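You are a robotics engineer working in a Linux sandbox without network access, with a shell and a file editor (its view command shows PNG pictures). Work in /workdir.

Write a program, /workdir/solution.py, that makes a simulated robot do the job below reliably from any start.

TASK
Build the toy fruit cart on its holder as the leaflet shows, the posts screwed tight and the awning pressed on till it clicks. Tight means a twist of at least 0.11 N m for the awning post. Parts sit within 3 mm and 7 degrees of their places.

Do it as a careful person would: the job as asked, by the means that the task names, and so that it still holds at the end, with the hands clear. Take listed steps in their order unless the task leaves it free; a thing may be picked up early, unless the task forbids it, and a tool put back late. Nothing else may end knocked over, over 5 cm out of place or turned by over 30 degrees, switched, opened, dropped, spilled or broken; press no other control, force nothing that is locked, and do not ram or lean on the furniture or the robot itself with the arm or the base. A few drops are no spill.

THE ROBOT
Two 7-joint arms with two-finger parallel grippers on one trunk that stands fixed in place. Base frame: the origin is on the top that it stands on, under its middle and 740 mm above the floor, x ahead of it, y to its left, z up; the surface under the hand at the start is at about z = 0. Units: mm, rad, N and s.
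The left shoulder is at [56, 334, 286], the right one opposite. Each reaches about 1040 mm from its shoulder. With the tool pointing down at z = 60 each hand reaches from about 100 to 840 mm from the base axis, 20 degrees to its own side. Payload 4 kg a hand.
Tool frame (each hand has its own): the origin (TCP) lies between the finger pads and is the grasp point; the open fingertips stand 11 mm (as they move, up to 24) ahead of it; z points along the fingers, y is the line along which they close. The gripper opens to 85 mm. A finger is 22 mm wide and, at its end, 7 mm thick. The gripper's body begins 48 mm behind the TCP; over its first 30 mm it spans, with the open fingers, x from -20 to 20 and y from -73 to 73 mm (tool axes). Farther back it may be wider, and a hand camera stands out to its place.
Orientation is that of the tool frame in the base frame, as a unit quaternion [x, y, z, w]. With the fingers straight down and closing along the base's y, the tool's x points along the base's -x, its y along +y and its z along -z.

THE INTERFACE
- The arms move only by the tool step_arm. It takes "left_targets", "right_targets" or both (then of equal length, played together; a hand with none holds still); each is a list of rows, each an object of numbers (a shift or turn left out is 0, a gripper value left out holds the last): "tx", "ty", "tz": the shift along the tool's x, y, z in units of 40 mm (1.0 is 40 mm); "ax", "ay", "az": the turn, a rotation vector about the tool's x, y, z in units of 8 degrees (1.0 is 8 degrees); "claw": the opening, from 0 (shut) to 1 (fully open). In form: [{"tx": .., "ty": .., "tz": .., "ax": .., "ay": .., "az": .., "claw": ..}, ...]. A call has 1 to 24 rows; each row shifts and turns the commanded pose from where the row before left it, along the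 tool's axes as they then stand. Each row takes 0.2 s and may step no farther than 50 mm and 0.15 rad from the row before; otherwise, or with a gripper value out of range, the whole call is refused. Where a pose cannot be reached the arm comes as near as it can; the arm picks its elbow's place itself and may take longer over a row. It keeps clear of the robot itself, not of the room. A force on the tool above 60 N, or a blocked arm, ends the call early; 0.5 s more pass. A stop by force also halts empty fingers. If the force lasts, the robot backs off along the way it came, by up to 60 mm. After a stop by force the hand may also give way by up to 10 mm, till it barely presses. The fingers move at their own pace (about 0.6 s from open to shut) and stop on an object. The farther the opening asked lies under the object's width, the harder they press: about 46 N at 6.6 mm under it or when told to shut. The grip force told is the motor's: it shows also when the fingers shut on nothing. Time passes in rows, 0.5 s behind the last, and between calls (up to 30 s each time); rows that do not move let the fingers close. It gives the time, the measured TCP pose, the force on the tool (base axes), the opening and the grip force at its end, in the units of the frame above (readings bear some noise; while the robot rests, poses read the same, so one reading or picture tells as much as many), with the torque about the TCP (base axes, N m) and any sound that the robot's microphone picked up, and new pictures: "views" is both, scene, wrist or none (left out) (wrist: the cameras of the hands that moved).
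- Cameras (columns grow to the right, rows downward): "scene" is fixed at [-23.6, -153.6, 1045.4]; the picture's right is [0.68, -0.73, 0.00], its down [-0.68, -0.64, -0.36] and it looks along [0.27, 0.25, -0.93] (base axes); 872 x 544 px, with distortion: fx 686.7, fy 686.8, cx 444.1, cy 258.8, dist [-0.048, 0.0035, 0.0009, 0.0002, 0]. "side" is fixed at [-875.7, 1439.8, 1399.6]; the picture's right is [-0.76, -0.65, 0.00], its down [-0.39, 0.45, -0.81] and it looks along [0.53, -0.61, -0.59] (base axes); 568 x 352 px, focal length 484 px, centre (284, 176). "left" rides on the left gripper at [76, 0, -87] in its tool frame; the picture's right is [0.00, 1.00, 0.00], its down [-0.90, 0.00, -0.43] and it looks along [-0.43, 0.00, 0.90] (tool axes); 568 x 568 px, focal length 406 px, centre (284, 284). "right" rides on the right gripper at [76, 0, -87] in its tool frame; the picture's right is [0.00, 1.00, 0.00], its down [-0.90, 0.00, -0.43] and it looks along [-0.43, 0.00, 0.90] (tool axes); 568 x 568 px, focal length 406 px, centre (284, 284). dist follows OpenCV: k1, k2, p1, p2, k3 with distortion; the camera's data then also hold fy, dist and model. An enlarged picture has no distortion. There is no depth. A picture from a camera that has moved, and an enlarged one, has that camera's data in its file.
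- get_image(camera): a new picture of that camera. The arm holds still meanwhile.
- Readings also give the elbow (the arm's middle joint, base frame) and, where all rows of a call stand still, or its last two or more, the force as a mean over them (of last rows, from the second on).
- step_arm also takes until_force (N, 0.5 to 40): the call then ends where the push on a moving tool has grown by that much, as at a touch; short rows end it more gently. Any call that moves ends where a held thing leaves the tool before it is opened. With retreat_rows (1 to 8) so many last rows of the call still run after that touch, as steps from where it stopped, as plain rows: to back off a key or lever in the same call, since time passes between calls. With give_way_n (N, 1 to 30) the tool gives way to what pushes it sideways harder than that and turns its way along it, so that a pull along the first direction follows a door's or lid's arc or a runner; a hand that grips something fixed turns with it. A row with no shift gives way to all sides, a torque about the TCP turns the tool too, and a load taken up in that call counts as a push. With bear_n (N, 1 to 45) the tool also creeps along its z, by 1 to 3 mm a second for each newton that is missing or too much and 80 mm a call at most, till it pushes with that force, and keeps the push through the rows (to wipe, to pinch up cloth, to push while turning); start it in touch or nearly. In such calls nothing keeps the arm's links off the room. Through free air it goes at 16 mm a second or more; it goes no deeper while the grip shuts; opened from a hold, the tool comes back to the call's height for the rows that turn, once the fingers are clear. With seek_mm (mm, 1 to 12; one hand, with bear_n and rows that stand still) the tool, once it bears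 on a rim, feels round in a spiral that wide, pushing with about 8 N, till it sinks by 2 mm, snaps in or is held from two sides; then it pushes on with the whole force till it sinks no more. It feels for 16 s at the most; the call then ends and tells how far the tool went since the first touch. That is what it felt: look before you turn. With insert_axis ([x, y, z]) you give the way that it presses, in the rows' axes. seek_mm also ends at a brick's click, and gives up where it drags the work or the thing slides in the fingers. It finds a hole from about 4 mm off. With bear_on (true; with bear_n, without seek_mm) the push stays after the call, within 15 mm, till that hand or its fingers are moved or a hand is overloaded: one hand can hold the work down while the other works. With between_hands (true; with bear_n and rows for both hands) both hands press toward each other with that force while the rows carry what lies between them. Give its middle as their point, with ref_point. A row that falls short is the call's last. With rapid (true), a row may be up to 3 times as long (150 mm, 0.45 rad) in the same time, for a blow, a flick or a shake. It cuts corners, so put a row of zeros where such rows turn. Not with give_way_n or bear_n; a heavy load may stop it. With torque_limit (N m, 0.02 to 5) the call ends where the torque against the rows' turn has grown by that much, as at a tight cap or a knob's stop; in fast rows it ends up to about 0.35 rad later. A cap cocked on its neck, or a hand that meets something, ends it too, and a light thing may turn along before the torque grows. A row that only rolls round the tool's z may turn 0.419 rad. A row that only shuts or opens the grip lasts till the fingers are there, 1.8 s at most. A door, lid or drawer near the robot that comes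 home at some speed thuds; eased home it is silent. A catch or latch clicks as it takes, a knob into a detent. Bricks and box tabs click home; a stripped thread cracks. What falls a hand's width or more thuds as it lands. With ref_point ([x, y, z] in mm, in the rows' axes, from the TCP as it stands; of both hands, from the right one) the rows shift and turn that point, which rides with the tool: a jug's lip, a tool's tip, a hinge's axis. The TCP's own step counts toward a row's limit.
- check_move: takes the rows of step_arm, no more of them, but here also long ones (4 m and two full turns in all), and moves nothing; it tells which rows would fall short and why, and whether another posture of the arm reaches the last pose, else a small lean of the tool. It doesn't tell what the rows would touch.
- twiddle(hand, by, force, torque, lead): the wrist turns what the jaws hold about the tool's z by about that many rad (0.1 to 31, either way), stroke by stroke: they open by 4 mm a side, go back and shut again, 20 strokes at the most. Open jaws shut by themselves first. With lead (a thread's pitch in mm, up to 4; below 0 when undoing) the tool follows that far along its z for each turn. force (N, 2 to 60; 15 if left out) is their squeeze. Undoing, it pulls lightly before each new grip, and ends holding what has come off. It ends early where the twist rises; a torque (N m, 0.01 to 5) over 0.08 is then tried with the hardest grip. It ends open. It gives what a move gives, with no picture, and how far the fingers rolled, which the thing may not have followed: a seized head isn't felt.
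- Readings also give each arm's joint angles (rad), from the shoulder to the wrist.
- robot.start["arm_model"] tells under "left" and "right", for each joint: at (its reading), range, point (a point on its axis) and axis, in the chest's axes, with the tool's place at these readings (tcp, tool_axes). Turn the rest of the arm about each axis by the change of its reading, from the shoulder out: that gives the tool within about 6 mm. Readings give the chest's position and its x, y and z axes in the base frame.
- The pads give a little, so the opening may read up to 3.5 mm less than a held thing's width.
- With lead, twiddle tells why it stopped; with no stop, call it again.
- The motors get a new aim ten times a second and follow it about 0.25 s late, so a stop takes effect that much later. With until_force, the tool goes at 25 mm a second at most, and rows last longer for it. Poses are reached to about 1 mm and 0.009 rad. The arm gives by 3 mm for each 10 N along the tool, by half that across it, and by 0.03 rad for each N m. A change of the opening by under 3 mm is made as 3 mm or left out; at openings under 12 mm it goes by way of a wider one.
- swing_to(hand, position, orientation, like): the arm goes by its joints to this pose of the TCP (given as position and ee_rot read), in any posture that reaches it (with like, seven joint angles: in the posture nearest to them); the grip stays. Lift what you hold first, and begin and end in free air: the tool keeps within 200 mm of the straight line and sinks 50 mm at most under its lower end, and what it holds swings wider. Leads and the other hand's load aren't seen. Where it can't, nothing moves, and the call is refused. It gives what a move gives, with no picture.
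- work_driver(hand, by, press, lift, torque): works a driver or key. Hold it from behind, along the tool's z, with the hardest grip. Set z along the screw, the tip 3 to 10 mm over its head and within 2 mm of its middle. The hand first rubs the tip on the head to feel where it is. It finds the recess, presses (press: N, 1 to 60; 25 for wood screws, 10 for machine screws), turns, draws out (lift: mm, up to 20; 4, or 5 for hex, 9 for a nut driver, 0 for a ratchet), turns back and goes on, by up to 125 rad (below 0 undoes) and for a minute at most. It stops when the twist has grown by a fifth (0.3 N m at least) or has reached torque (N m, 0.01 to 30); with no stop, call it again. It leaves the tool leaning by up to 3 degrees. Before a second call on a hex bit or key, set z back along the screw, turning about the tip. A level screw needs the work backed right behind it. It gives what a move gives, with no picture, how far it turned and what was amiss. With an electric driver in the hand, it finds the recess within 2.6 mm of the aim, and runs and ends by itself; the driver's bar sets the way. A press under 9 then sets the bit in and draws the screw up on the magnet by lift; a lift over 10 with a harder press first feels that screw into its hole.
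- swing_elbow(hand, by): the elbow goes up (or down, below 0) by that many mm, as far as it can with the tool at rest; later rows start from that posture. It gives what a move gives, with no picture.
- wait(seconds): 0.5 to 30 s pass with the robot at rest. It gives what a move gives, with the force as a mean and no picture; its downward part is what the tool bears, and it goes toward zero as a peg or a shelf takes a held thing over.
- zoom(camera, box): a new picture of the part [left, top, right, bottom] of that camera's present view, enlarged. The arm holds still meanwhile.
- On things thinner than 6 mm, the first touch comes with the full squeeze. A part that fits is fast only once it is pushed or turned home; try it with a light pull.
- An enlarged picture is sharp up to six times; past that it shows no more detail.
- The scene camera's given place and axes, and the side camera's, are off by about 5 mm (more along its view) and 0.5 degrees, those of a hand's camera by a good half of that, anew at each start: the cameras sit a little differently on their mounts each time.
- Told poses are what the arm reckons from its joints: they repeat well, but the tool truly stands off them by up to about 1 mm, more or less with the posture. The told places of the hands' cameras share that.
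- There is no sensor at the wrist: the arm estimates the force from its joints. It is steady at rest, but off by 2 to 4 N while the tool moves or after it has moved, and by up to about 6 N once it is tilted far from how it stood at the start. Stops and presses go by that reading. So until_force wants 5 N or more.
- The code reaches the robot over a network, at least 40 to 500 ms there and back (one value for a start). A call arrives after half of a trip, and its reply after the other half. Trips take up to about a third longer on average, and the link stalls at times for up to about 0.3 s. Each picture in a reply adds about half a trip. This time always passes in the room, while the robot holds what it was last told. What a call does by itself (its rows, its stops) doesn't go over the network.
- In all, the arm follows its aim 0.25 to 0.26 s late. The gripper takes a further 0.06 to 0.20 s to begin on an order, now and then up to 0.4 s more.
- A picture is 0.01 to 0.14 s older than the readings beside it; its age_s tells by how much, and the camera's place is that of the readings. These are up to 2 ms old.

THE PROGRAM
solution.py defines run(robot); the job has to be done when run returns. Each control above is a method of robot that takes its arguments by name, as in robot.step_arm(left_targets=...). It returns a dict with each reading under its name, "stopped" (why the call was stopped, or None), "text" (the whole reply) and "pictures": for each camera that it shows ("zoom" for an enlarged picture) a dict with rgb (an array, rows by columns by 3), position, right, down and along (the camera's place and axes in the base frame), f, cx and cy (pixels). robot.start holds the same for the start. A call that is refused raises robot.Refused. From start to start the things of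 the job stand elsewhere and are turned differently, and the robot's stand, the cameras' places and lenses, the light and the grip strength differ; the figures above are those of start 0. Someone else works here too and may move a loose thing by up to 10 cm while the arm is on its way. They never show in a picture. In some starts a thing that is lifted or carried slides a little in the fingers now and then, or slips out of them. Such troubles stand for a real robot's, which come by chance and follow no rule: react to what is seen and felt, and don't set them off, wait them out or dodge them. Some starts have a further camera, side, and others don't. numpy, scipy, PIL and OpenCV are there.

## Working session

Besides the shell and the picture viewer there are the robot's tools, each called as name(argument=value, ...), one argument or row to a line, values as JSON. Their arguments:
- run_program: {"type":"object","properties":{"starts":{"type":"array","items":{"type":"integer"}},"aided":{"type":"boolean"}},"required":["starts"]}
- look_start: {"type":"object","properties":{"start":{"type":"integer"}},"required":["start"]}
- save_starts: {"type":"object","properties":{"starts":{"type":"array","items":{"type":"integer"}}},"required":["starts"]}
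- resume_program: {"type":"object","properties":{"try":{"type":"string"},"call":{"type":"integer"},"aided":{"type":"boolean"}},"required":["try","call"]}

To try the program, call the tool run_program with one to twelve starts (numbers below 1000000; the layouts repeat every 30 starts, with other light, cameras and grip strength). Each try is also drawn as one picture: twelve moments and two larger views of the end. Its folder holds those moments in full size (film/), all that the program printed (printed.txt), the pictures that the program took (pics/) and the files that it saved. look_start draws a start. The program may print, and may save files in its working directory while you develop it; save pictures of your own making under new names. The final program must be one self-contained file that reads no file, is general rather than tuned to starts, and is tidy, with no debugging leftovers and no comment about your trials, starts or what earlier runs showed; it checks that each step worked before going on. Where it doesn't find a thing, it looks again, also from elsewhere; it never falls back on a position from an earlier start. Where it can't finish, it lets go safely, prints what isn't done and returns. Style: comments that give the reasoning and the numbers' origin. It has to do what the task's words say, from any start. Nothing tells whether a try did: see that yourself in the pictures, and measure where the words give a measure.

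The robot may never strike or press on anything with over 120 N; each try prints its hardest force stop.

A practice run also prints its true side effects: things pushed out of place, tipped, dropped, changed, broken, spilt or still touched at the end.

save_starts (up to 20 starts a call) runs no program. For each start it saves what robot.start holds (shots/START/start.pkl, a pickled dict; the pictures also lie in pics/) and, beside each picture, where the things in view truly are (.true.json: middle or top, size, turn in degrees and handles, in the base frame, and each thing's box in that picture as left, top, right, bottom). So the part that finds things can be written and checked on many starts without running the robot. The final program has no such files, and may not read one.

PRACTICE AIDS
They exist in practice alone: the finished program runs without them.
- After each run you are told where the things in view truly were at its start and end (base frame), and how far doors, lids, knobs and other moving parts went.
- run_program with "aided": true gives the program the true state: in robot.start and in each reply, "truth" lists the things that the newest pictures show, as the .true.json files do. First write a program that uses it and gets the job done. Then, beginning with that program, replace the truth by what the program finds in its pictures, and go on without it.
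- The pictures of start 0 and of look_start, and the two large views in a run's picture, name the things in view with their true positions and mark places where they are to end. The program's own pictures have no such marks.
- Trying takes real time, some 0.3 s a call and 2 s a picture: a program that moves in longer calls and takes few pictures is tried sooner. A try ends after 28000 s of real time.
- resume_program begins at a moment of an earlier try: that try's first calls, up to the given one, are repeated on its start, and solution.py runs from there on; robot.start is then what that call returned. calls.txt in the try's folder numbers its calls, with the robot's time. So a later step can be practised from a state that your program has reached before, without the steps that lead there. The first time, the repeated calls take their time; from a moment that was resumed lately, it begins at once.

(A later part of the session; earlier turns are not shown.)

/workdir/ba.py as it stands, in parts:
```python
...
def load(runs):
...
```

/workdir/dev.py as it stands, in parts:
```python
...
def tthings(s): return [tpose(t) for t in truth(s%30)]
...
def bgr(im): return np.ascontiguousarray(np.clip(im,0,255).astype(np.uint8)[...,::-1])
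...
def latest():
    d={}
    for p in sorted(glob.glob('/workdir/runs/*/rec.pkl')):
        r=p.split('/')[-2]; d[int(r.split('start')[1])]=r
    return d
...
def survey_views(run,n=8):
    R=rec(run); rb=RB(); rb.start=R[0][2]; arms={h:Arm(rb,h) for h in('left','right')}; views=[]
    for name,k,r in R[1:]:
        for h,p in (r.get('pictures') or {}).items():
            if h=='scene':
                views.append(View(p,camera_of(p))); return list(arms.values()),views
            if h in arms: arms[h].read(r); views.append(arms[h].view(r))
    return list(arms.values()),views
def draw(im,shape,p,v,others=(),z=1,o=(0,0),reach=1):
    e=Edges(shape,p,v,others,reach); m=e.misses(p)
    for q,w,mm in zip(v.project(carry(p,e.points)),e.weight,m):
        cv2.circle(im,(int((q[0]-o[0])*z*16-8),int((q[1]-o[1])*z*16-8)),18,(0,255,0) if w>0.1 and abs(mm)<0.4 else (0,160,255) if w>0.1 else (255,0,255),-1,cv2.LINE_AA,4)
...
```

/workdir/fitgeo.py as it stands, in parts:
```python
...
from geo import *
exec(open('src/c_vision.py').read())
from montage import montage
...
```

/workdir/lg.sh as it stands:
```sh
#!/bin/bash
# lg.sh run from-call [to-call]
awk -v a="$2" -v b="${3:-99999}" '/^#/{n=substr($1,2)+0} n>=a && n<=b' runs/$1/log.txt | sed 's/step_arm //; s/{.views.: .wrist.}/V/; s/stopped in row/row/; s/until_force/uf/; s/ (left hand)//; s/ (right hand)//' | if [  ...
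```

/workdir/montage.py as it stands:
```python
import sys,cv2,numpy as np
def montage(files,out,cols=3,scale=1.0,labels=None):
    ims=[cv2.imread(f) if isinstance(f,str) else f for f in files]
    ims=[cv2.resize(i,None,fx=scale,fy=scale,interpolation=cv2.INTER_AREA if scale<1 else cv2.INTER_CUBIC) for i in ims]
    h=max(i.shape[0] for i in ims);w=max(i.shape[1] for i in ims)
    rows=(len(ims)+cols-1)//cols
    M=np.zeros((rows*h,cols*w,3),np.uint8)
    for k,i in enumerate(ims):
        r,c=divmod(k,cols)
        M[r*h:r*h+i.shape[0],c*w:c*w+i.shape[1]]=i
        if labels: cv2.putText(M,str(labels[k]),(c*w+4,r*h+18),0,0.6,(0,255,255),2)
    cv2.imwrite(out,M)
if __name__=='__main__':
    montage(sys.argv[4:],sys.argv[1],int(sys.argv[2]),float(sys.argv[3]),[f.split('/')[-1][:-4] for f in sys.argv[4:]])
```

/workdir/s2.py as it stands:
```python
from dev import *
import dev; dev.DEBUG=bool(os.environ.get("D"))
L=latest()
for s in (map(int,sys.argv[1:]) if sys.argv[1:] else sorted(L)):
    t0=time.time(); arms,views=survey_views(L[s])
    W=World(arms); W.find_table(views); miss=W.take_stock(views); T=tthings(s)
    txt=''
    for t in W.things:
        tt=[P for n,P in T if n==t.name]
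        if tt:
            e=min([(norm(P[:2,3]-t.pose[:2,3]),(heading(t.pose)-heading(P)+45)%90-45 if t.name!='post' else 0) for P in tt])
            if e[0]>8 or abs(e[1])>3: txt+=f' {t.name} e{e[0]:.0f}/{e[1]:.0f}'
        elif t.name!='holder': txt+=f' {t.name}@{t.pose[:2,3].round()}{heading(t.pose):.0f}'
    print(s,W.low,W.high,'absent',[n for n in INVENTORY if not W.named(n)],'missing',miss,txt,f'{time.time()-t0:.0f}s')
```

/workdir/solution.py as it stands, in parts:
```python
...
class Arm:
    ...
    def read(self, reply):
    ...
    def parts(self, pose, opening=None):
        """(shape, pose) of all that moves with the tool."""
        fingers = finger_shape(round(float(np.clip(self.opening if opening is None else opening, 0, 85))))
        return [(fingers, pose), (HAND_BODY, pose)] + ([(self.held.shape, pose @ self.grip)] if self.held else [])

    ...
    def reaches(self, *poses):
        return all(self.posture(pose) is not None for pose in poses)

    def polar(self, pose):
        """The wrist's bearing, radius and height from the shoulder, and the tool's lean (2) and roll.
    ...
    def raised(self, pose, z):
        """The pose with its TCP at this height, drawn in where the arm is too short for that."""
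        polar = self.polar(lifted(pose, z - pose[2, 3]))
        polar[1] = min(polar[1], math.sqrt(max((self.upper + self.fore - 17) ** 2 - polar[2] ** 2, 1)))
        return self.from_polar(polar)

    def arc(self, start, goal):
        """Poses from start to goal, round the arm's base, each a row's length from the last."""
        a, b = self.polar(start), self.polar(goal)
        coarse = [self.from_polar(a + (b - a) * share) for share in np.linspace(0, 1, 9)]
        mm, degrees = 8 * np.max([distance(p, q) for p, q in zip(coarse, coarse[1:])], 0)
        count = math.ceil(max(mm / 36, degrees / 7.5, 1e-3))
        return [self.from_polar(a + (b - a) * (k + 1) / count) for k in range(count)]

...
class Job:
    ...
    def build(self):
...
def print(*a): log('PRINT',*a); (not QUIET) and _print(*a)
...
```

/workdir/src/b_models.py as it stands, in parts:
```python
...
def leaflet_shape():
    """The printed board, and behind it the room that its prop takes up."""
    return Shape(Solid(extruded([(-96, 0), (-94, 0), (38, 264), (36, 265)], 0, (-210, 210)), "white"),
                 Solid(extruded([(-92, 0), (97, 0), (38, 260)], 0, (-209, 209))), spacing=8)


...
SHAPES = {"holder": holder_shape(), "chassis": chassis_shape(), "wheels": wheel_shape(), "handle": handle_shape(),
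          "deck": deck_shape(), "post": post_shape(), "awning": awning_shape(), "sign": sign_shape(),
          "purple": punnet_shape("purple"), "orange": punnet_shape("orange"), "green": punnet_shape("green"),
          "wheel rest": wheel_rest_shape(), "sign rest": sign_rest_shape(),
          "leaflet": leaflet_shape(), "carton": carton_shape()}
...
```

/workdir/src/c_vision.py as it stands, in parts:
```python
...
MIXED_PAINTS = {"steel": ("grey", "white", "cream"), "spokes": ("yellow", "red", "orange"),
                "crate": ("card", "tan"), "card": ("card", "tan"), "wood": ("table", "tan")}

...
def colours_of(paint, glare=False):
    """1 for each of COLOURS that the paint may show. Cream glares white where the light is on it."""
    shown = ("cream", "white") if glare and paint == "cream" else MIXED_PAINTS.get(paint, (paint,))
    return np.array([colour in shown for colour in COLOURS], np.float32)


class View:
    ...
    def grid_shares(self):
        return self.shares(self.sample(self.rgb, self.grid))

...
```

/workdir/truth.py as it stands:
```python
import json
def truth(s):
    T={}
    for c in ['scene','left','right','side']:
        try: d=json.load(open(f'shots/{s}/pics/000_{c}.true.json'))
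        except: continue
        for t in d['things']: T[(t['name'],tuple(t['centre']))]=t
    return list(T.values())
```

```bash
cd /workdir && ./lg.sh 022_start2 17 | cut -c1-150 | grep -v "^#.* n24 \|swing_to"; ./lg.sh 022_start11 58 | cut -c1-150
```

```text
#17 get_image scene n0 {'camera': 'scene'}
stock [ -50. -560.] [740. 650.] leaflet[620.1 121.2 0.0 y-89.0 t0.0] awning[567.7 -181.0 0.0 y165.0 t0.0] chassis[210.1 238.1 -0.0 y76.0 t0.0] wheels[
== calibrate
#19 right n15 V t=81 [346.5 62.3 249.9 y-89.7 t0.5] w85.3 F[ 0.1  1.  -1.1]  
#20 right n10 V t=84 [346.9 16.2 99.9 y-90.2 t0.3] w85.3 F[-0.1  1.  -1.3]  
#21 right n17 V t=88 [358.2 27.2 170.0 y-179.8 t0.4] w85.3 F[-0.8  1.1  0.2]  
#22 right n18 V t=93 [347.7 37.3 99.6 y89.7 t0.3] w85.3 F[0.3 0.  0.2]  
#23 right n10 V t=97 [346.8 -7.6 250.4 y89.8 t0.2] w85.3 F[ 1.3  2.1 -2.1]  
   calibrate holder [346.4 27.0 1.0 y90.0 t0.0] d[-0.92 -0.34  1.    0.03  0.01  0.35] share 0.89 score 0.39 fit0
   calibrate holder [346.5 26.9 0.3 y90.1 t0.2] d[-0.88 -0.37  0.25 -0.09  0.13  0.37] share 0.88 score 0.36 fit1
   calibrate holder [341.3 29.8 -0.8 y90.1 t0.1] d[-6.14  2.45 -0.81  0.   -0.08  0.44] share 0.88 score 0.23 fit2
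   calibrate holder [345.0 33.9 0.1 y90.1 t0.1] d[-2.37  6.57  0.13  0.11  0.03  0.38] share 0.83 score 0.32 fit3
   calibrate holder [345.2 34.9 0.1 y90.1 t0.0] d[-2.2   7.54  0.11  0.03  0.01  0.39] share 0.88 score 0.30 fit4
   fit_twins holder [345.7 30.5 -0.0 y90.0 t0.1] d[ 0.03 -0.02 -0.02 -0.    0.11 -0.01] share 0.86 score 0.31 fit5
   fit_twins holder [345.7 30.5 -0.2 y-90.0 t0.2] d[ 0.01  0.05 -0.14 -0.03  0.08 -0.01] share 0.89 score 0.34 fit6
#25 right n7  t=106 [320.8 -189.5 380.2 y-89.8 t0.2] w85.3 F[ 1.   0.8 -0.7]  
== calibrate
#28 left n13 V t=118 [346.6 -4.5 249.9 y90.3 t0.3] w85.3 F[-0.6 -0.1  0.2]  
#29 left n10 V t=122 [345.8 40.4 100.1 y90.0 t0.3] w85.3 F[-2.5  1.5  1.4]  
#30 left n18 V t=126 [356.3 30.6 170.6 y179.9 t0.3] w85.3 F[-2.8  0.7  0. ]  
#31 left n18 V t=131 [345.4 21.2 100.0 y-90.1 t0.0] w85.3 F[-2.1 -0.7  0.7]  
#32 left n10 V t=134 [346.3 65.1 250.3 y-90.1 t0.0] w85.3 F[1.  0.4 0.4]  
   calibrate holder [349.5 32.4 -1.1 y-90.1 t0.2] d[ 3.79  1.85 -1.14  0.07  0.05 -0.16] share 0.95 score 0.32 fit7
   calibrate holder [349.6 31.7 -0.5 y-90.2 t0.3] d[ 3.86  1.22 -0.46  0.04  0.1  -0.18] share 0.86 score 0.32 fit8
   calibrate holder [342.8 34.2 -1.7 y-90.1 t0.3] d[-2.86  3.75 -1.69 -0.09  0.07 -0.13] share 0.86 score 0.23 fit9
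   calibrate holder [340.9 28.1 -0.8 y-90.2 t0.2] d[-4.87 -2.42 -0.76 -0.05  0.03 -0.19] share 0.90 score 0.36 fit10
   calibrate holder [341.4 28.2 -0.8 y-90.2 t0.2] d[-4.28 -2.27 -0.79  0.01  0.04 -0.2 ] share 0.92 score 0.36 fit11
   fit_twins holder [345.3 30.0 0.0 y-90.2 t0.3] d[ 0.02 -0.01  0.01  0.02  0.12  0.  ] share 0.89 score 0.31 fit12
   fit_twins holder [345.2 30.0 0.1 y89.8 t0.3] d[-0.04 -0.    0.13  0.02 -0.05  0.01] share 0.85 score 0.28 fit13
== move_aside wheels[338.0 211.3 24.9 y130.1 t0.0]
== take wheels[338.0 211.3 24.9 y130.1 t0.0] left lean0 w12 o26
#33 left n15 V t=140 [337.4 211.9 98.6 y-139.8 t0.0] w25.6 F[-0.2 -0.4 -0.1]   cpu2
   fit_twins wheels [335.0 214.7 24.6 y130.1 t0.1] d[-3.04  3.38 -0.25  0.12 -0.   -0.01] share 0.69 score 0.36 fit14
#34 left n1  t=142 [334.2 214.1 81.5 y-139.8 t0.1] w25.6 F[-0.1 -0.8 -0.2]  
#35 left n10 {'uf': 10} t=146 [335.2 214.0 42.8 y-139.8 t0.1] w25.6 F[ 0.2  0.3 -0.4]  
#36 left n1  t=148 [335.0 214.0 43.0 y-139.8 t0.1] w11.9 F[-0.6  0.7 -0.7]  
#37 left n5  t=150 [334.8 214.3 72.8 y-139.8 t0.1] w11.9 F[ 0.4  0.9 -0.4]  
== set_down 
#38 left n12 V t=153 [209.1 91.1 67.4 y175.0 t0.3] w11.9 F[-1.7  0.3  0.7]  
   see_load wheels [208.9 91.0 49.1 y84.9 t0.2] d[-0.63  0.17 -0.09 -0.12 -0.13 -0.12] share 0.59 score 0.33 fit15
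#39 left n1  t=155 [209.9 89.6 48.8 y175.1 t0.2] w11.9 F[-1.2  0.5  0.4]  
#40 left n6 {'uf': 6} t=157 [210.3 89.6 43.3 y175.0 t0.3] w11.9 F[-1.6  0.6  1.8] row 6: TOUCH 
#41 left n1  t=158 [210.3 89.5 43.2 y175.0 t0.3] w21.6 F[-1.9  0.4  1.1]  
#42 left n2  t=160 [209.9 89.8 51.4 y175.0 t0.2] w21.6 F[-2.5  1.2 -0.9]  
#43 left n5 V t=162 [209.9 89.2 100.3 y175.0 t0.2] w21.6 F[-0.4  0.6 -0.3]  
   fit_twins wheels [209.7 89.1 25.0 y84.8 t0.0] d[-0.46 -0.39  0.11  0.01  0.19 -0.11] share 0.64 score 0.34 fit16
== fit chassis
== take chassis[210.1 238.1 -0.0 y76.0 t0.0] right lean0 w58 o72
#44 left n22  t=168 [321.8 189.9 380.5 y90.3 t0.1] w21.6 F[ 0.  -1.  -0.2]  
#48 right n4 V t=184 [210.0 236.2 83.1 y-104.1 t0.2] w72.0 F[ 1.1  1.3 -1.8]  
   fit_twins chassis [207.6 241.0 0.3 y76.2 t0.0] d[-2.52  2.84  0.34 -0.   -0.02  0.18] share 0.88 score 0.39 fit17
   fit_twins chassis [207.6 240.9 0.5 y-103.8 t0.0] d[-0.01 -0.03  0.14  0.02 -0.03  0.  ] share 0.77 score 0.34 fit18
#49 right n1  t=185 [208.0 241.4 68.9 y-103.6 t0.3] w72.4 F[ 1.2 -0.9 -0.2]  
#50 right n11 {'uf': 10} t=189 [207.6 241.2 26.9 y-103.6 t0.3] w72.0 F[0.  0.1 0.7]  
#51 right n1  t=191 [207.6 241.3 27.1 y-103.6 t0.3] w58.0 F[ 0.1 -0.5 -1.2]  
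#52 right n5  t=193 [207.9 241.2 57.4 y-103.6 t0.3] w58.0 F[ 1.2  1.5 -3.3]  
== aim chassis right lean0 w58 o72
#54 right n5 V t=201 [410.2 29.2 76.1 y90.1 t0.6] w58.0 F[ 0.6 -0.2 -0.6]  
   see_load chassis [410.6 29.9 49.7 y-90.0 t0.3] d[-0.25 -0.69 -0.38  0.13 -0.12 -0.1 ] share 0.88 score 0.36 fit19
   see_cart guide [346.0 30.1 16.6 y-89.9 t0.2] d[ 0.67  0.03  0.62 -0.03 -0.14  0.26] share 0.83 score 0.35 fit20
#55 right n6  t=203 [345.1 29.7 77.3 y90.1 t0.5] w58.0 F[-0.4  0.5 -1.6]  
#56 right n4 V t=205 [346.0 29.6 60.1 y90.1 t0.9] w58.0 F[ 1.3  0.9 -2. ]  
   see_load chassis [346.4 30.1 34.0 y-90.0 t0.4] d[-0.06 -0.04 -0.25 -0.01 -0.14  0.01] share 0.83 score 0.36 fit21
#57 right n2  t=207 [345.8 29.6 55.6 y90.0 t0.9] w58.0 F[ 0.9 -0.4 -0.8]  
== insert chassis 
#58 right n8 {'uf': 6} t=210 [345.6 29.7 43.3 y90.2 t0.5] w58.0 F[-1.3  1.3  0.5] row 8: TOUCH 
#59 right n1  t=211 [345.7 29.8 43.3 y90.0 t0.5] w61.9 F[-1.   1.5  0.2]  
#60 right n2  t=212 [345.7 30.4 51.6 y90.0 t0.5] w61.9 F[-0.7  1.  -2.3]  
#61 right n6 V t=215 [345.5 30.0 112.8 y90.2 t0.5] w61.9 F[-0.5  1.3 -2.1]  
   fit chassis [346.4 30.3 16.5 y-90.0 t0.1] d[ 0.37  0.18 -0.12  0.07 -0.12 -0.1 ] share 0.83 score 0.38 fit22
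PRINT chassis [-0.2  0.4 -0.1  0.1  0.1 -0.1] 0.83
== fit wheels
== take wheels[209.7 89.1 25.0 y84.8 t0.0] right lean0 w12 o26
#62 right n19 V t=220 [209.7 89.1 99.7 y175.2 t0.3] w25.9 F[ 0.7 -0.8 -0.6]  
   fit_twins wheels [210.3 89.6 25.1 y85.1 t0.1] d[ 0.6   0.47  0.08  0.05 -0.11  0.25] share 0.67 score 0.40 fit23
#63 right n1  t=221 [211.4 89.9 81.5 y175.1 t0.3] w25.9 F[ 0.6  0.3 -1.2]  
#64 right n10 {'uf': 10} t=224 [210.5 89.3 42.8 y175.1 t0.3] w25.9 F[0.8 1.4 0.7]  
#65 right n1  t=226 [210.3 89.2 42.5 y175.1 t0.4] w11.9 F[ 1.6  1.6 -0.2]  
#66 right n5  t=228 [210.1 89.1 73.4 y175.2 t0.4] w11.9 F[ 0.5  0.7 -2.5]  
== aim wheels right lean0 w12 o26
#67 right n11 V t=231 [346.2 80.0 107.6 y179.5 t0.2] w11.9 F[ 0.4 -0.4 -1.4]  
   see_load wheels [346.0 79.7 90.1 y89.6 t0.1] d[-0.08  0.3   0.11 -0.17 -0.03 -0.07] share 0.61 score 0.35 fit24
   see_cart guide [346.6 30.0 16.3 y-90.0 t0.2] d[ 0.47 -0.1  -0.3   0.05 -0.35 -0.07] share 0.91 score 0.34 fit25
#68 right n3  t=233 [346.5 80.4 82.2 y-179.9 t0.1] w11.9 F[0.5 0.8 1.3]  
#69 right n4 V t=235 [346.7 79.8 66.0 y-179.9 t0.6] w11.9 F[ 0.8  0.  -0.2]  
   see_load wheels [346.7 79.7 48.4 y90.4 t0.4] d[ 0.04 -0.25  0.06  0.16  0.17 -0.19] share 0.63 score 0.35 fit26
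#70 right n2  t=237 [347.0 80.4 61.1 y179.7 t0.3] w11.9 F[ 1.8  1.8 -0.6]  
== insert wheels 
#71 right n8 {'uf': 6} t=240 [346.9 81.0 47.3 y179.8 t0.4] w11.9 F[1.9 1.  3.3]  
#72 right n1  t=241 [346.5 79.7 45.8 y179.8 t0.4] w15.5 F[2.4 2.1 0.6]  
#73 right n2  t=242 [346.8 80.1 53.7 y179.8 t0.3] w15.5 F[ 1.8  0.4 -2.9]  
#74 right n5 V t=244 [346.7 80.0 108.1 y179.8 t0.3] w15.5 F[ 1.3 -0.4 -2.6]  
   fit wheels [345.7 79.8 30.9 y91.0 t0.2] d[-0.86 -0.21  0.53 -0.02 -0.    0.93] share 0.58 score 0.31 fit27
PRINT wheels [-0.2  0.9  0.5 -0.   0.   0.9] 0.58
== fit wheels
== take wheels[319.4 365.2 24.9 y115.2 t0.0] left lean0 w12 o26
#75 right n23  t=250 [320.9 -190.0 380.8 y-89.8 t0.3] w15.5 F[ 1.2  1.5 -1.3]  
#79 left n3 V t=266 [318.0 364.6 99.1 y-154.7 t0.4] w25.6 F[-0.7  1.6  1.5]  
   fit_twins wheels [320.2 361.6 24.6 y115.2 t0.1] d[ 0.79 -3.61 -0.3   0.11 -0.01 -0.07] share 0.65 score 0.33 fit28
#80 left n1  t=268 [319.9 361.4 81.3 y-154.8 t0.3] w25.6 F[-1.   0.4  1.5]  
#81 left n10 {'uf': 10} t=271 [320.0 361.2 42.2 y-154.8 t0.3] w25.6 F[-1.2 -1.  -0.1]  
#82 left n1  t=272 [320.0 361.3 42.2 y-154.8 t0.4] w11.9 F[-1.4 -0.8  0.1]  
#83 left n5  t=274 [319.8 361.3 72.7 y-154.8 t0.4] w11.9 F[-1.7  1.1 -1.4]  
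== aim wheels left lean0 w12 o26
#84 left n21 V t=280 [346.5 -19.8 109.4 y-179.7 t0.3] w11.9 F[ 0.4 -1.3  0. ]  
   see_load wheels [346.7 -19.9 92.1 y90.4 t0.7] d[-0.22  0.08 -0.31 -0.04  0.11 -0.08] share 0.59 score 0.32 fit29
   see_cart guide [345.0 29.9 16.2 y-89.5 t0.1] d[-1.57 -0.16 -0.16  0.06  0.08  0.45] share 0.83 score 0.30 fit30
#85 left n3  t=282 [345.0 -20.3 82.9 y-179.5 t0.5] w11.9 F[-1.4  0.2 -1.2]  
#86 left n4 V t=284 [345.2 -19.7 65.4 y-179.5 t0.5] w11.9 F[-0.6  0.3 -0.5]  
   see_load wheels [345.9 -19.5 48.3 y90.3 t0.1] d[ 0.68 -0.1  -0.23  0.04  0.04  0.23] share 0.58 score 0.30 fit31
#87 left n2  t=285 [344.1 -19.6 60.7 y-179.5 t0.6] w11.9 F[-1.5 -0.4 -0.7]  
== insert wheels 
#88 left n8 {'uf': 6} t=288 [345.2 -20.8 48.2 y-179.5 t0.5] w11.9 F[-1.   1.3  1.1] row 8: TOUCH 
#89 left n1  t=289 [345.2 -20.8 48.2 y-179.5 t0.5] w15.5 F[-1.5  1.1  1.3]  
#90 left n2  t=291 [345.0 -20.6 56.2 y-179.5 t0.5] w15.5 F[-1.9  1.1  1.1]  
#91 left n5 V t=293 [344.7 -21.0 111.1 y-179.5 t0.5] w15.5 F[0.  2.7 0.7]  
   fit wheels [345.7 -21.0 30.8 y90.2 t0.5] d[ 0.32 -0.83  0.72  0.03 -0.38 -0.24] share 0.56 score 0.27 fit32
PRINT wheels [-0.8 -0.3  0.7 -0.4  0.1 -0.2] 0.56
== fit handle
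== take handle[216.7 -107.7 -0.0 y-160.0 t0.0] left lean0 w11 o25
#92 left n13 V t=297 [249.7 -94.6 63.2 y-160.2 t0.0] w24.8 F[-0.7  1.8  0.5]  
   fit_twins handle [220.6 -107.8 0.5 y-160.2 t0.1] d[ 3.93 -0.28  0.47 -0.07  0.04 -0.26] share 0.94 score 0.45 fit33
#93 left n1  t=298 [253.7 -96.3 47.7 y-160.2 t0.1] w24.8 F[ 0.1  1.2 -0.1]  
#94 left n5 {'uf': 10} t=300 [253.2 -95.9 28.0 y-160.2 t0.1] w24.8 F[-2.   0.1  0.1]  
#95 left n1  t=302 [253.4 -96.3 27.4 y-160.2 t0.0] w10.8 F[-1.8 -0.1  0.1]  
#96 left n5  t=304 [253.1 -96.2 58.4 y-160.3 t0.0] w10.8 F[-2.2  0.4 -1.1]  
== aim handle left lean0 w11 o25
#97 left n15 V t=308 [308.0 144.2 108.5 y-89.5 t0.1] w10.8 F[-0.1  0.   1.2]  
   see_load handle [308.2 108.7 82.0 y-89.9 t0.2] d[-0.67  0.07 -0.25  0.05 -0.09  0.33] share 0.90 score 0.51 fit34
   see_cart guide [345.0 29.1 16.4 y-89.9 t0.3] d[ 0.13 -0.78  0.24  0.13  0.37 -0.42] share 0.83 score 0.34 fit35
#98 left n4  t=310 [345.2 144.5 109.1 y-89.5 t0.8] w10.8 F[-0.7 -0.7  0. ]  
#99 left n4 V t=312 [344.7 144.8 91.6 y-89.5 t0.8] w10.8 F[-0.9  2.3  1.2]  
   see_load handle [344.5 109.8 64.5 y-89.9 t0.7] d[ 0.26 -0.07  0.18  0.05 -0.08  0.04] share 0.84 score 0.49 fit36
#100 left n2  t=314 [345.1 144.3 86.6 y-89.5 t0.6] w10.8 F[-0.4  2.6  1.5]  
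== insert handle 
#101 left n21 {'uf': 6} t=318 [345.2 144.2 63.6 y-89.4 t0.2] w10.8 F[-1.8  1.4  1.9] row 15: TOUCH 
#102 left n10 {'uf': 9} t=320 [345.7 145.0 61.7 y-89.4 t0.2] w10.8 F[-0.9  0.6  1.7] row 4: TOUCH 
!! TROUBLE the handle does not go in
Trouble('the handle does not go in')
#58 left n4 V t=179 [309.9 79.0 81.3 y-90.2 t0.9] w10.1 F[-0.4 -0.2 -0.8]  head pan, tilt: [0.08, 1.059]
   see_load wheels [346.0 79.5 48.7 y-90.2 t0.6] d[ 0.43  0.09 -0.12  0.08 -0.34  0.14] share 0.80 score 0.41 fit25
#59 left n2  t=180 [310.0 79.3 76.4 y-90.3 t1.0] w10.1 F[-1.3 -0.3  1. ]  head pan, tilt: [0.08, 1.059]
== insert wheels 
#60 left n8 {'uf': 6} t=183 [310.6 78.9 63.8 y-90.3 t1.1] w10.1 F[-1.   1.6  1.5] row 8: TOUCH head pan, tilt: [0.08, 1.059]
#61 left n1  t=184 [310.6 78.9 63.8 y-90.3 t1.1] w13.7 F[-0.9  1.8  0.7]  head pan, tilt: [0.08, 1.059]
#62 left n2  t=185 [310.5 78.7 72.1 y-90.3 t1.1] w13.7 F[-0.3  0.6 -0.7]  head pan, tilt: [0.08, 1.059]
#63 left n4 V t=187 [309.9 78.7 111.3 y-90.3 t0.6] w13.7 F[ 0.1  0.9 -0.7]  head pan, tilt: [0.08, 1.059]
   fit wheels [346.7 78.9 31.3 y-90.1 t0.6] d[ 0.38 -0.69  0.47 -0.15  0.    0.05] share 0.82 score 0.42 fit26
PRINT wheels [0.7 0.4 0.5 0.  0.3 0. ] 0.82
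== fit wheels
== take wheels[184.7 359.6 24.9 y53.2 t0.0] right lean0 w12 o26
#64 left n24  t=192 [319.2 148.8 379.6 y157.4 t0.3] w13.7 F[-0.1 -0.6 -0.5]  head pan, tilt: [0.08, 1.059]
#65 left n10  t=195 [318.3 189.0 380.4 y90.2 t0.4] w13.7 F[ 0.7 -0.6 -0.9]  head pan, tilt: [0.08, 1.059]
#66 swing_to left n0  t=201 [488.6 238.7 790.6 y168.0 t59.8] w13.7 F[-1.4  1.4 -0.9]  head pan, tilt: [0.08, 1.059]
#67 swing_to right n0  t=205 [319.6 -189.9 380.2 y-89.8 t0.2] w85.1 F[ 2.2 -1.5 -1.2]  head pan, tilt: [0.08, 1.059]
!! TROUBLE no clear way for the hand
Trouble('no clear way for the hand')
```

```bash
cd /workdir && cat > d1.py <<'E'
import os; os.environ['OMP_NUM_THREADS']='1'; os.environ['OPENBLAS_NUM_THREADS']='1'
import sys,pickle,traceback,numpy as np
def job_at(run,n=10**6,current=False):
    """replays; returns globals, the job and the frames of the exception"""
    G={'__name__':'sol'}
    p='/workdir/solution.py' if current else f'/workdir/runs/{run}/solution.py'
    exec(compile(open(p).read(),p,'exec'),G)
    class End(BaseException): pass
    class R:
        class Refused(Exception): pass
        def __getattr__(s,n):
            def f(**k): raise End()
            return f
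    G['QUIET']=True
    rb=G['_Robot'](R(),pickle.load(open(f'/workdir/runs/{run}/rec.pkl','rb'))[:n+1]); job=G['Job'](rb); fr={}
    try: job.build()
    except BaseException as e:
        fr={f.f_code.co_name:f.f_locals for f,_ in traceback.walk_tb(e.__traceback__)}
    return G,job,fr
E
cat > d2.py <<'E'
from d1 import *
for run in sys.argv[1:]:
    G,job,fr=job_at(run); L=fr['route']; arm=L['arm']
    print(run,arm.polar(L['start']),arm.polar(L['goal']),L['goal'][:3,3],L['ends'],L['least'])
    for z in sorted(L['levels'])[::3]:
        c=[L['start'],arm.raised(L['start'],z),arm.raised(L['goal'],z),L['goal']]; legs=[arm.arc(a,b) for a,b in zip(c,c[1:])]
        print(round(z),[(round(min(L['room'](p) for p in leg)),sum(not arm.reaches(p) for p in leg)) for leg in legs],round(L['room'](c[2])),
          [n for n in('MAST','COLUMN','PARKED_ARM') if min(G['clearance'](arm.parts(p,L['opening']),[o for o in L['obstacles'] if o[0] is G[n]]) for p in legs[1]+legs[2])<6])
E
python3 d2.py 022_start11 018_start6 018_start7
```

```text
022_start11 [ 28.42 294.17 403.9   -0.08  -0.14 241.74] [ 79.75 700.73 122.48  -0.     0.    63.4 ] [184.72 359.64  98.78] (18, np.float64(13.715999837767342)) 141.33278654496354
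141 [(20, 0), (1, 0), (9, 0)] 1 ['COLUMN']
230 [(20, 0), (-4, 0), (-2, 0)] -4 ['COLUMN']
320 [(20, 0), (-10, 0), (-11, 0)] -10 ['COLUMN', 'PARKED_ARM']
380 [(20, 0), (3, 0), (-12, 0)] 3 ['COLUMN', 'PARKED_ARM']
018_start6 [-57.49 530.26 132.92  -0.32  -0.5  237.49] [-81.46 495.47  58.03  -2.28  23.89 185.45] [103.13 -37.93  61.09] (18, np.float64(7.690150108273251)) 152.3643412110747
152 [(20, 0), (19, 0), (2, 0)] 19 ['MAST']
192 [(20, 0), (20, 0), (2, 0)] 20 ['MAST']
252 [(20, 0), (20, 0), (2, 0)] 20 ['MAST']
312 [(20, 0), (20, 0), (2, 0)] 20 ['MAST']
372 [(20, 0), (20, 0), (2, 0)] 20 ['MAST']
432 [(20, 0), (20, 9), (2, 1)] 20 ['MAST']
018_start7 [ 28.53 295.22 403.4   -0.25   0.04 241.47] [ 80.13 590.83  88.6    0.    -0.    29.05] [161.23 252.3   65.  ] (18, np.float64(15.414627273628042)) 148.56624731052136
149 [(20, 0), (1, 0), (1, 0)] 1 ['COLUMN']
230 [(20, 0), (1, 0), (1, 0)] 1 ['COLUMN']
320 [(20, 0), (3, 0), (1, 0)] 3 ['COLUMN', 'PARKED_ARM']
380 [(20, 0), (3, 0), (1, 0)] 3 ['COLUMN', 'PARKED_ARM']
440 [(20, 0), (19, 2), (2, 0)] 19 ['COLUMN']
```

```bash
cd /workdir && cat > s3.py <<'E'
from dev import *
L=latest(); print(L); ims=[]
for s in map(int,sys.argv[1:]):
    arms,views=survey_views(L[s]); T=dict(tthings(s))
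    for v in views:
        im=bgr(v.rgb)
        if 'leaflet' in T: draw(im,SHAPES['leaflet'],T['leaflet'],v,reach=6)
        ims.append(im)
montage(ims,'v/a.png',3,0.8)
E
python3 s3.py 27; D=1 python3 s2.py 27 | grep "leaflet\|carton"
```

```text
{0: '011_start0', 2: '022_start2', 27: '011_start27', 4: '011_start4', 6: '018_start6', 9: '020_start9', 7: '018_start7', 11: '022_start11'}
    leaflet [490. 193.  -0.] -105 [ 0.07 -0.    0.1   0.16  0.31  0.2   0.15  0.24  0.3 ] 0.09
    leaflet [522. 311.   0.] -90 [-0.    0.    0.01 -0.02  0.43  0.2   0.12  0.25  0.56] 0.44
    leaflet [521. 351.   0.] -90 [-0.06  0.   -0.04  0.04  0.29  0.15  0.03  0.25  0.43] 0.7
    leaflet [548. 466.   0.] -99 [0.   0.   0.   0.05 0.21 0.15 0.07 0.24 0.35] 0.23
    carton [552. 649.   0.] 147 [ 0.    0.    0.    0.    0.   -0.06  0.    0.    0.29] 0.33
    carton [556. 653.   0.] 91 [ 0.    0.    0.    0.   -0.    0.08  0.    0.    0.23] 1.0
    carton [556. 653.   0.] 91 [ 0.    0.    0.   -0.   -0.    0.07 -0.    0.    0.17] 1.0
    carton [555. 649.   0.] 93 [ 0.    0.    0.    0.    0.   -0.11  0.    0.    0.28] 0.79
27 [-150. -460.] [640. 780.] absent [] missing []  leaflet e81/-0 carton@[556. 653.]91 wheel rest e24/0 10s
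```

View /workdir/v/a.png

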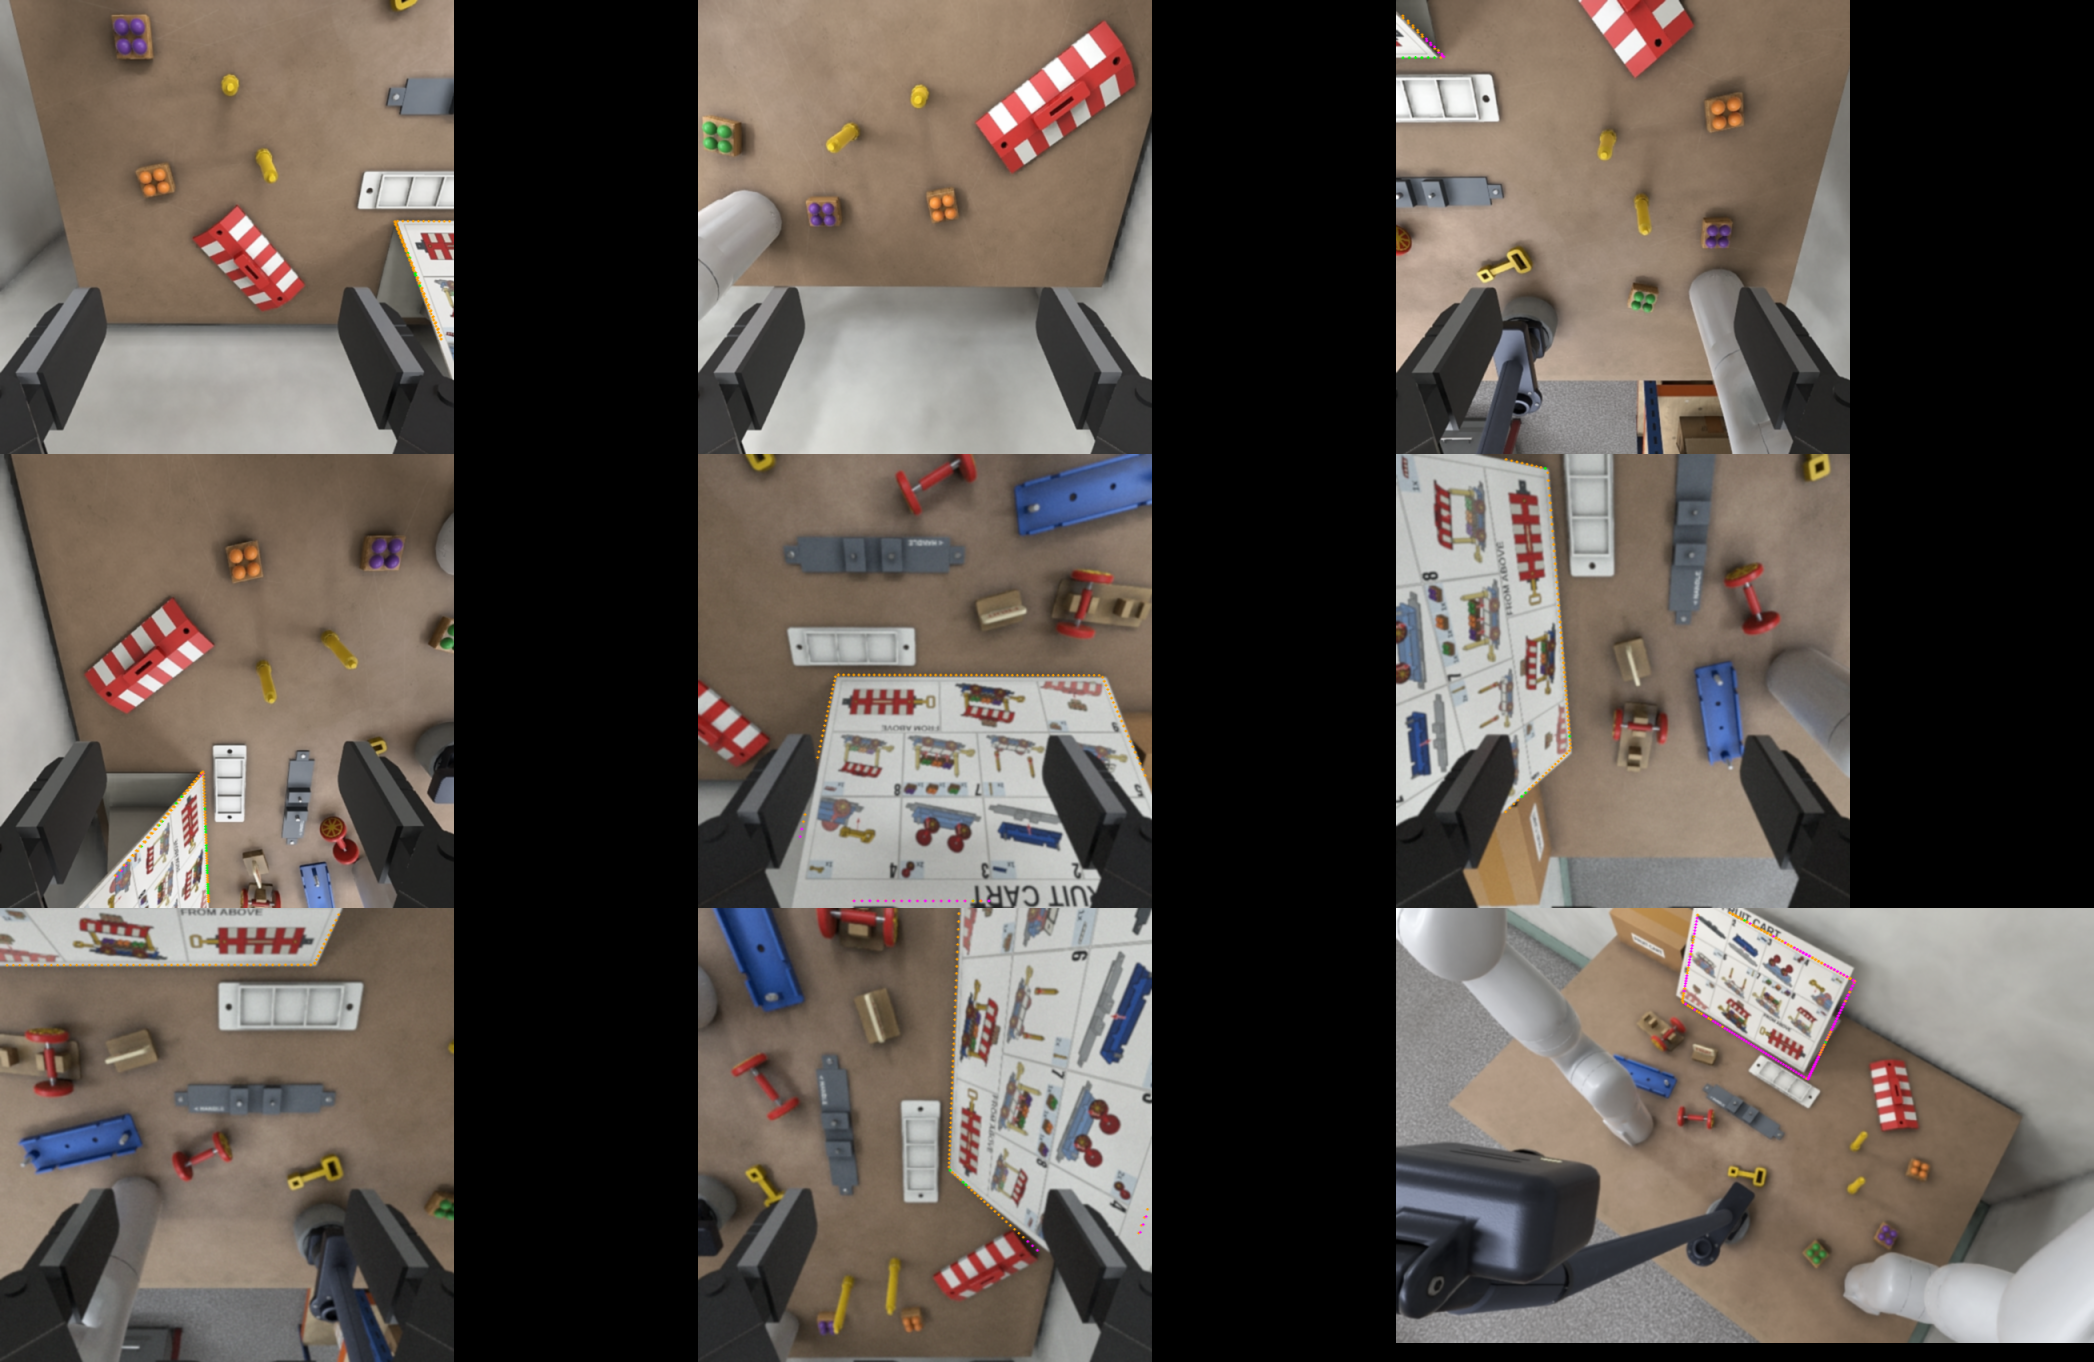

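```bash
cd /workdir && python3 - <<'E'
p='src/c_vision.py'; s=open(p).read()
s=s.replace('''"wood": ("table", "tan")}''','''"wood": ("table", "tan"),
                "print": ("white", "grey", "blue", "red")}''')
open(p,'w').write(s)
p='src/b_models.py'; s=open(p).read()
s=s.replace('''0, (-210, 210)), "white"),''','''0, (-210, 210)), "print"),''')
open(p,'w').write(s)
E
cat > s4.py <<'E'
from dev import *
L=latest(); ims=[]
for s in map(int,sys.argv[1:]):
    arms,views=survey_views(L[s])
    for v in views:
        a=v.grid_shares@colours_of('print'); b=v.grid_shares@colours_of('wood'); c=v.grid_shares@colours_of('cream')
        ims.append((np.stack([a,c,b],-1)*255).astype(np.uint8))
montage(ims,'v/a.png',9,0.9)
E
python3 s4.py 27 2 0 4 11; D=1 python3 s2.py | grep "leaflet\|missing"
```

```text
    leaflet [624. 215.  -0.] -91 [ 0.05 -0.   -0.    0.19  0.41  0.2  -0.01  0.34  0.55] 0.82
    leaflet [537. 264.   0.] 72 [0.09 0.   0.   0.17 0.15 0.53 0.   0.26 0.17] 0.07
    leaflet [624. 215.  -0.] -91 [-0.   -0.03 -0.    0.15  0.42  0.19 -0.01  0.21  0.55] 0.83
    leaflet [614. 213.  -0.] -91 [ 0.03  0.    0.    0.13  0.36  0.22 -0.    0.21  0.41] 1.0
0 [ -50. -510.] [740. 700.] absent ['carton'] missing []  orange e8/-0 green e10/0 11s
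    leaflet [623. 124.  -0.] -88 [ 0.36  0.15 -0.    0.17  0.05  0.    0.    0.12  0.55] 0.86
    leaflet [617. 278.  -0.] -89 [ 0.31  0.11 -0.    0.22 -0.02  0.   -0.01  0.07  0.39] 0.46
    leaflet [551. 240.   0.] -167 [ 0.5   0.03 -0.13  0.11  0.    0.    0.   -0.18  0.51] 0.22
    leaflet [532. 171.   0.] -135 [ 0.35 -0.07 -0.08 -0.02 -0.03  0.    0.03 -0.31  0.49] 0.08
2 [ -50. -560.] [740. 650.] absent [] missing []  carton@[653. 516.]92 11s
    leaflet [585. 174.   0.] -105 [0.35 0.19 0.06 0.26 0.02 0.   0.03 0.06 0.47] 0.14
    leaflet [565. -58.  -0.] -74 [0.07 0.09 0.1  0.15 0.19 0.02 0.08 0.06 0.23] 0.04
    leaflet [635. 316.  -0.] -163 [ 0.43  0.14 -0.04  0.15  0.    0.    0.   -0.12  0.44] 0.25
    leaflet [668. 392.   0.] -103 [ 0.29  0.19 -0.    0.22 -0.    0.    0.    0.06  0.19] 0.22
4 [ -60. -560.] [740. 660.] absent ['leaflet', 'carton'] missing []  13s
    leaflet [611.  79.  -0.] -90 [ 0.34  0.12 -0.    0.23  0.12  0.03 -0.    0.17  0.8 ] 0.53
    leaflet [611.  79.  -0.] -90 [ 0.26  0.06 -0.    0.23  0.19  0.03 -0.    0.12  0.74] 0.53
    leaflet [637. 209.   0.] -105 [ 0.28  0.15 -0.01  0.17  0.06  0.   -0.01  0.07  0.62] 0.08
    leaflet [664. 312.  -0.] -105 [ 0.31  0.1  -0.    0.2   0.02  0.   -0.    0.16  0.54] 0.09
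6 [ -60. -660.] [740. 560.] absent [] missing []  carton@[645. 423.]92 11s
    leaflet [611. 231.   0.] -89 [ 0.04 -0.   -0.    0.15  0.43  0.19 -0.    0.31  0.82] 0.28
    leaflet [611. 282.  -0.] -89 [ 0.03  0.   -0.    0.11  0.43  0.16 -0.    0.21  0.61] 0.46
    leaflet [613. 150.  -0.] -89 [ 0.09 -0.03 -0.    0.12  0.28  0.08 -0.    0.22  0.65] 0.56
    leaflet [636. 285.   0.] -103 [-0.    0.    0.    0.11  0.28  0.17 -0.    0.22  0.66] 0.11
7 [ -60. -560.] [730. 650.] absent ['carton'] missing []  purple e5/4 green e9/0 12s
    leaflet [594. 187.   0.] -114 [ 0.04 -0.01  0.04  0.03  0.41  0.17  0.06  0.2   0.63] 0.12
    leaflet [612.  67.   0.] -90 [ 0.04 -0.05  0.    0.04  0.24  0.1   0.    0.2   0.54] 0.27
    leaflet [613. 164.   0.] -90 [ 0.02 -0.    0.    0.14  0.44  0.2  -0.    0.25  0.64] 0.73
    leaflet [579. -58.  -0.] -69 [0.17 0.06 0.05 0.05 0.16 0.06 0.07 0.07 0.37] 0.14
9 [ -70. -560.] [720. 650.] absent [] missing []  leaflet e9/-0 10s
    leaflet [611. 161.  -0.] -89 [ 0.33  0.09  0.05  0.18  0.1  -0.    0.07  0.14  0.65] 0.42
    leaflet [604. 166.  -0.] -108 [ 0.34  0.13  0.02  0.2   0.    0.   -0.01 -0.02  0.68] 0.12
    leaflet [524.  46.   0.] -3 [-0.04  0.    0.06 -0.31  0.11  0.03  0.06  0.09  0.65] 0.19
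    leaflet [662. 385.  -0.] -102 [ 0.27  0.11 -0.    0.2  -0.03  0.   -0.    0.04  0.54] 0.14
11 [ -60. -550.] [720. 650.] absent [] missing []  leaflet e9/1 carton@[638. 515.]91 10s
    leaflet [490. 194.  -0.] -105 [ 0.11 -0.    0.11  0.23  0.42  0.28  0.18  0.34  0.46] 0.06
    leaflet [522. 310.   0.] -90 [-0.01  0.    0.01 -0.01  0.5   0.33  0.16  0.34  0.7 ] 0.4
    leaflet [528. 296.   0.] -90 [-0.02  0.   -0.03  0.12  0.37  0.26  0.02  0.29  0.64] 0.45
    leaflet [466.  83.   0.] -105 [ 0.1  -0.01  0.08  0.29  0.36  0.21  0.02  0.14  0.25] 0.08
27 [-150. -460.] [640. 780.] absent [] missing []  leaflet e40/-0 carton@[557. 652.]92 wheel rest e24/0 10s
```

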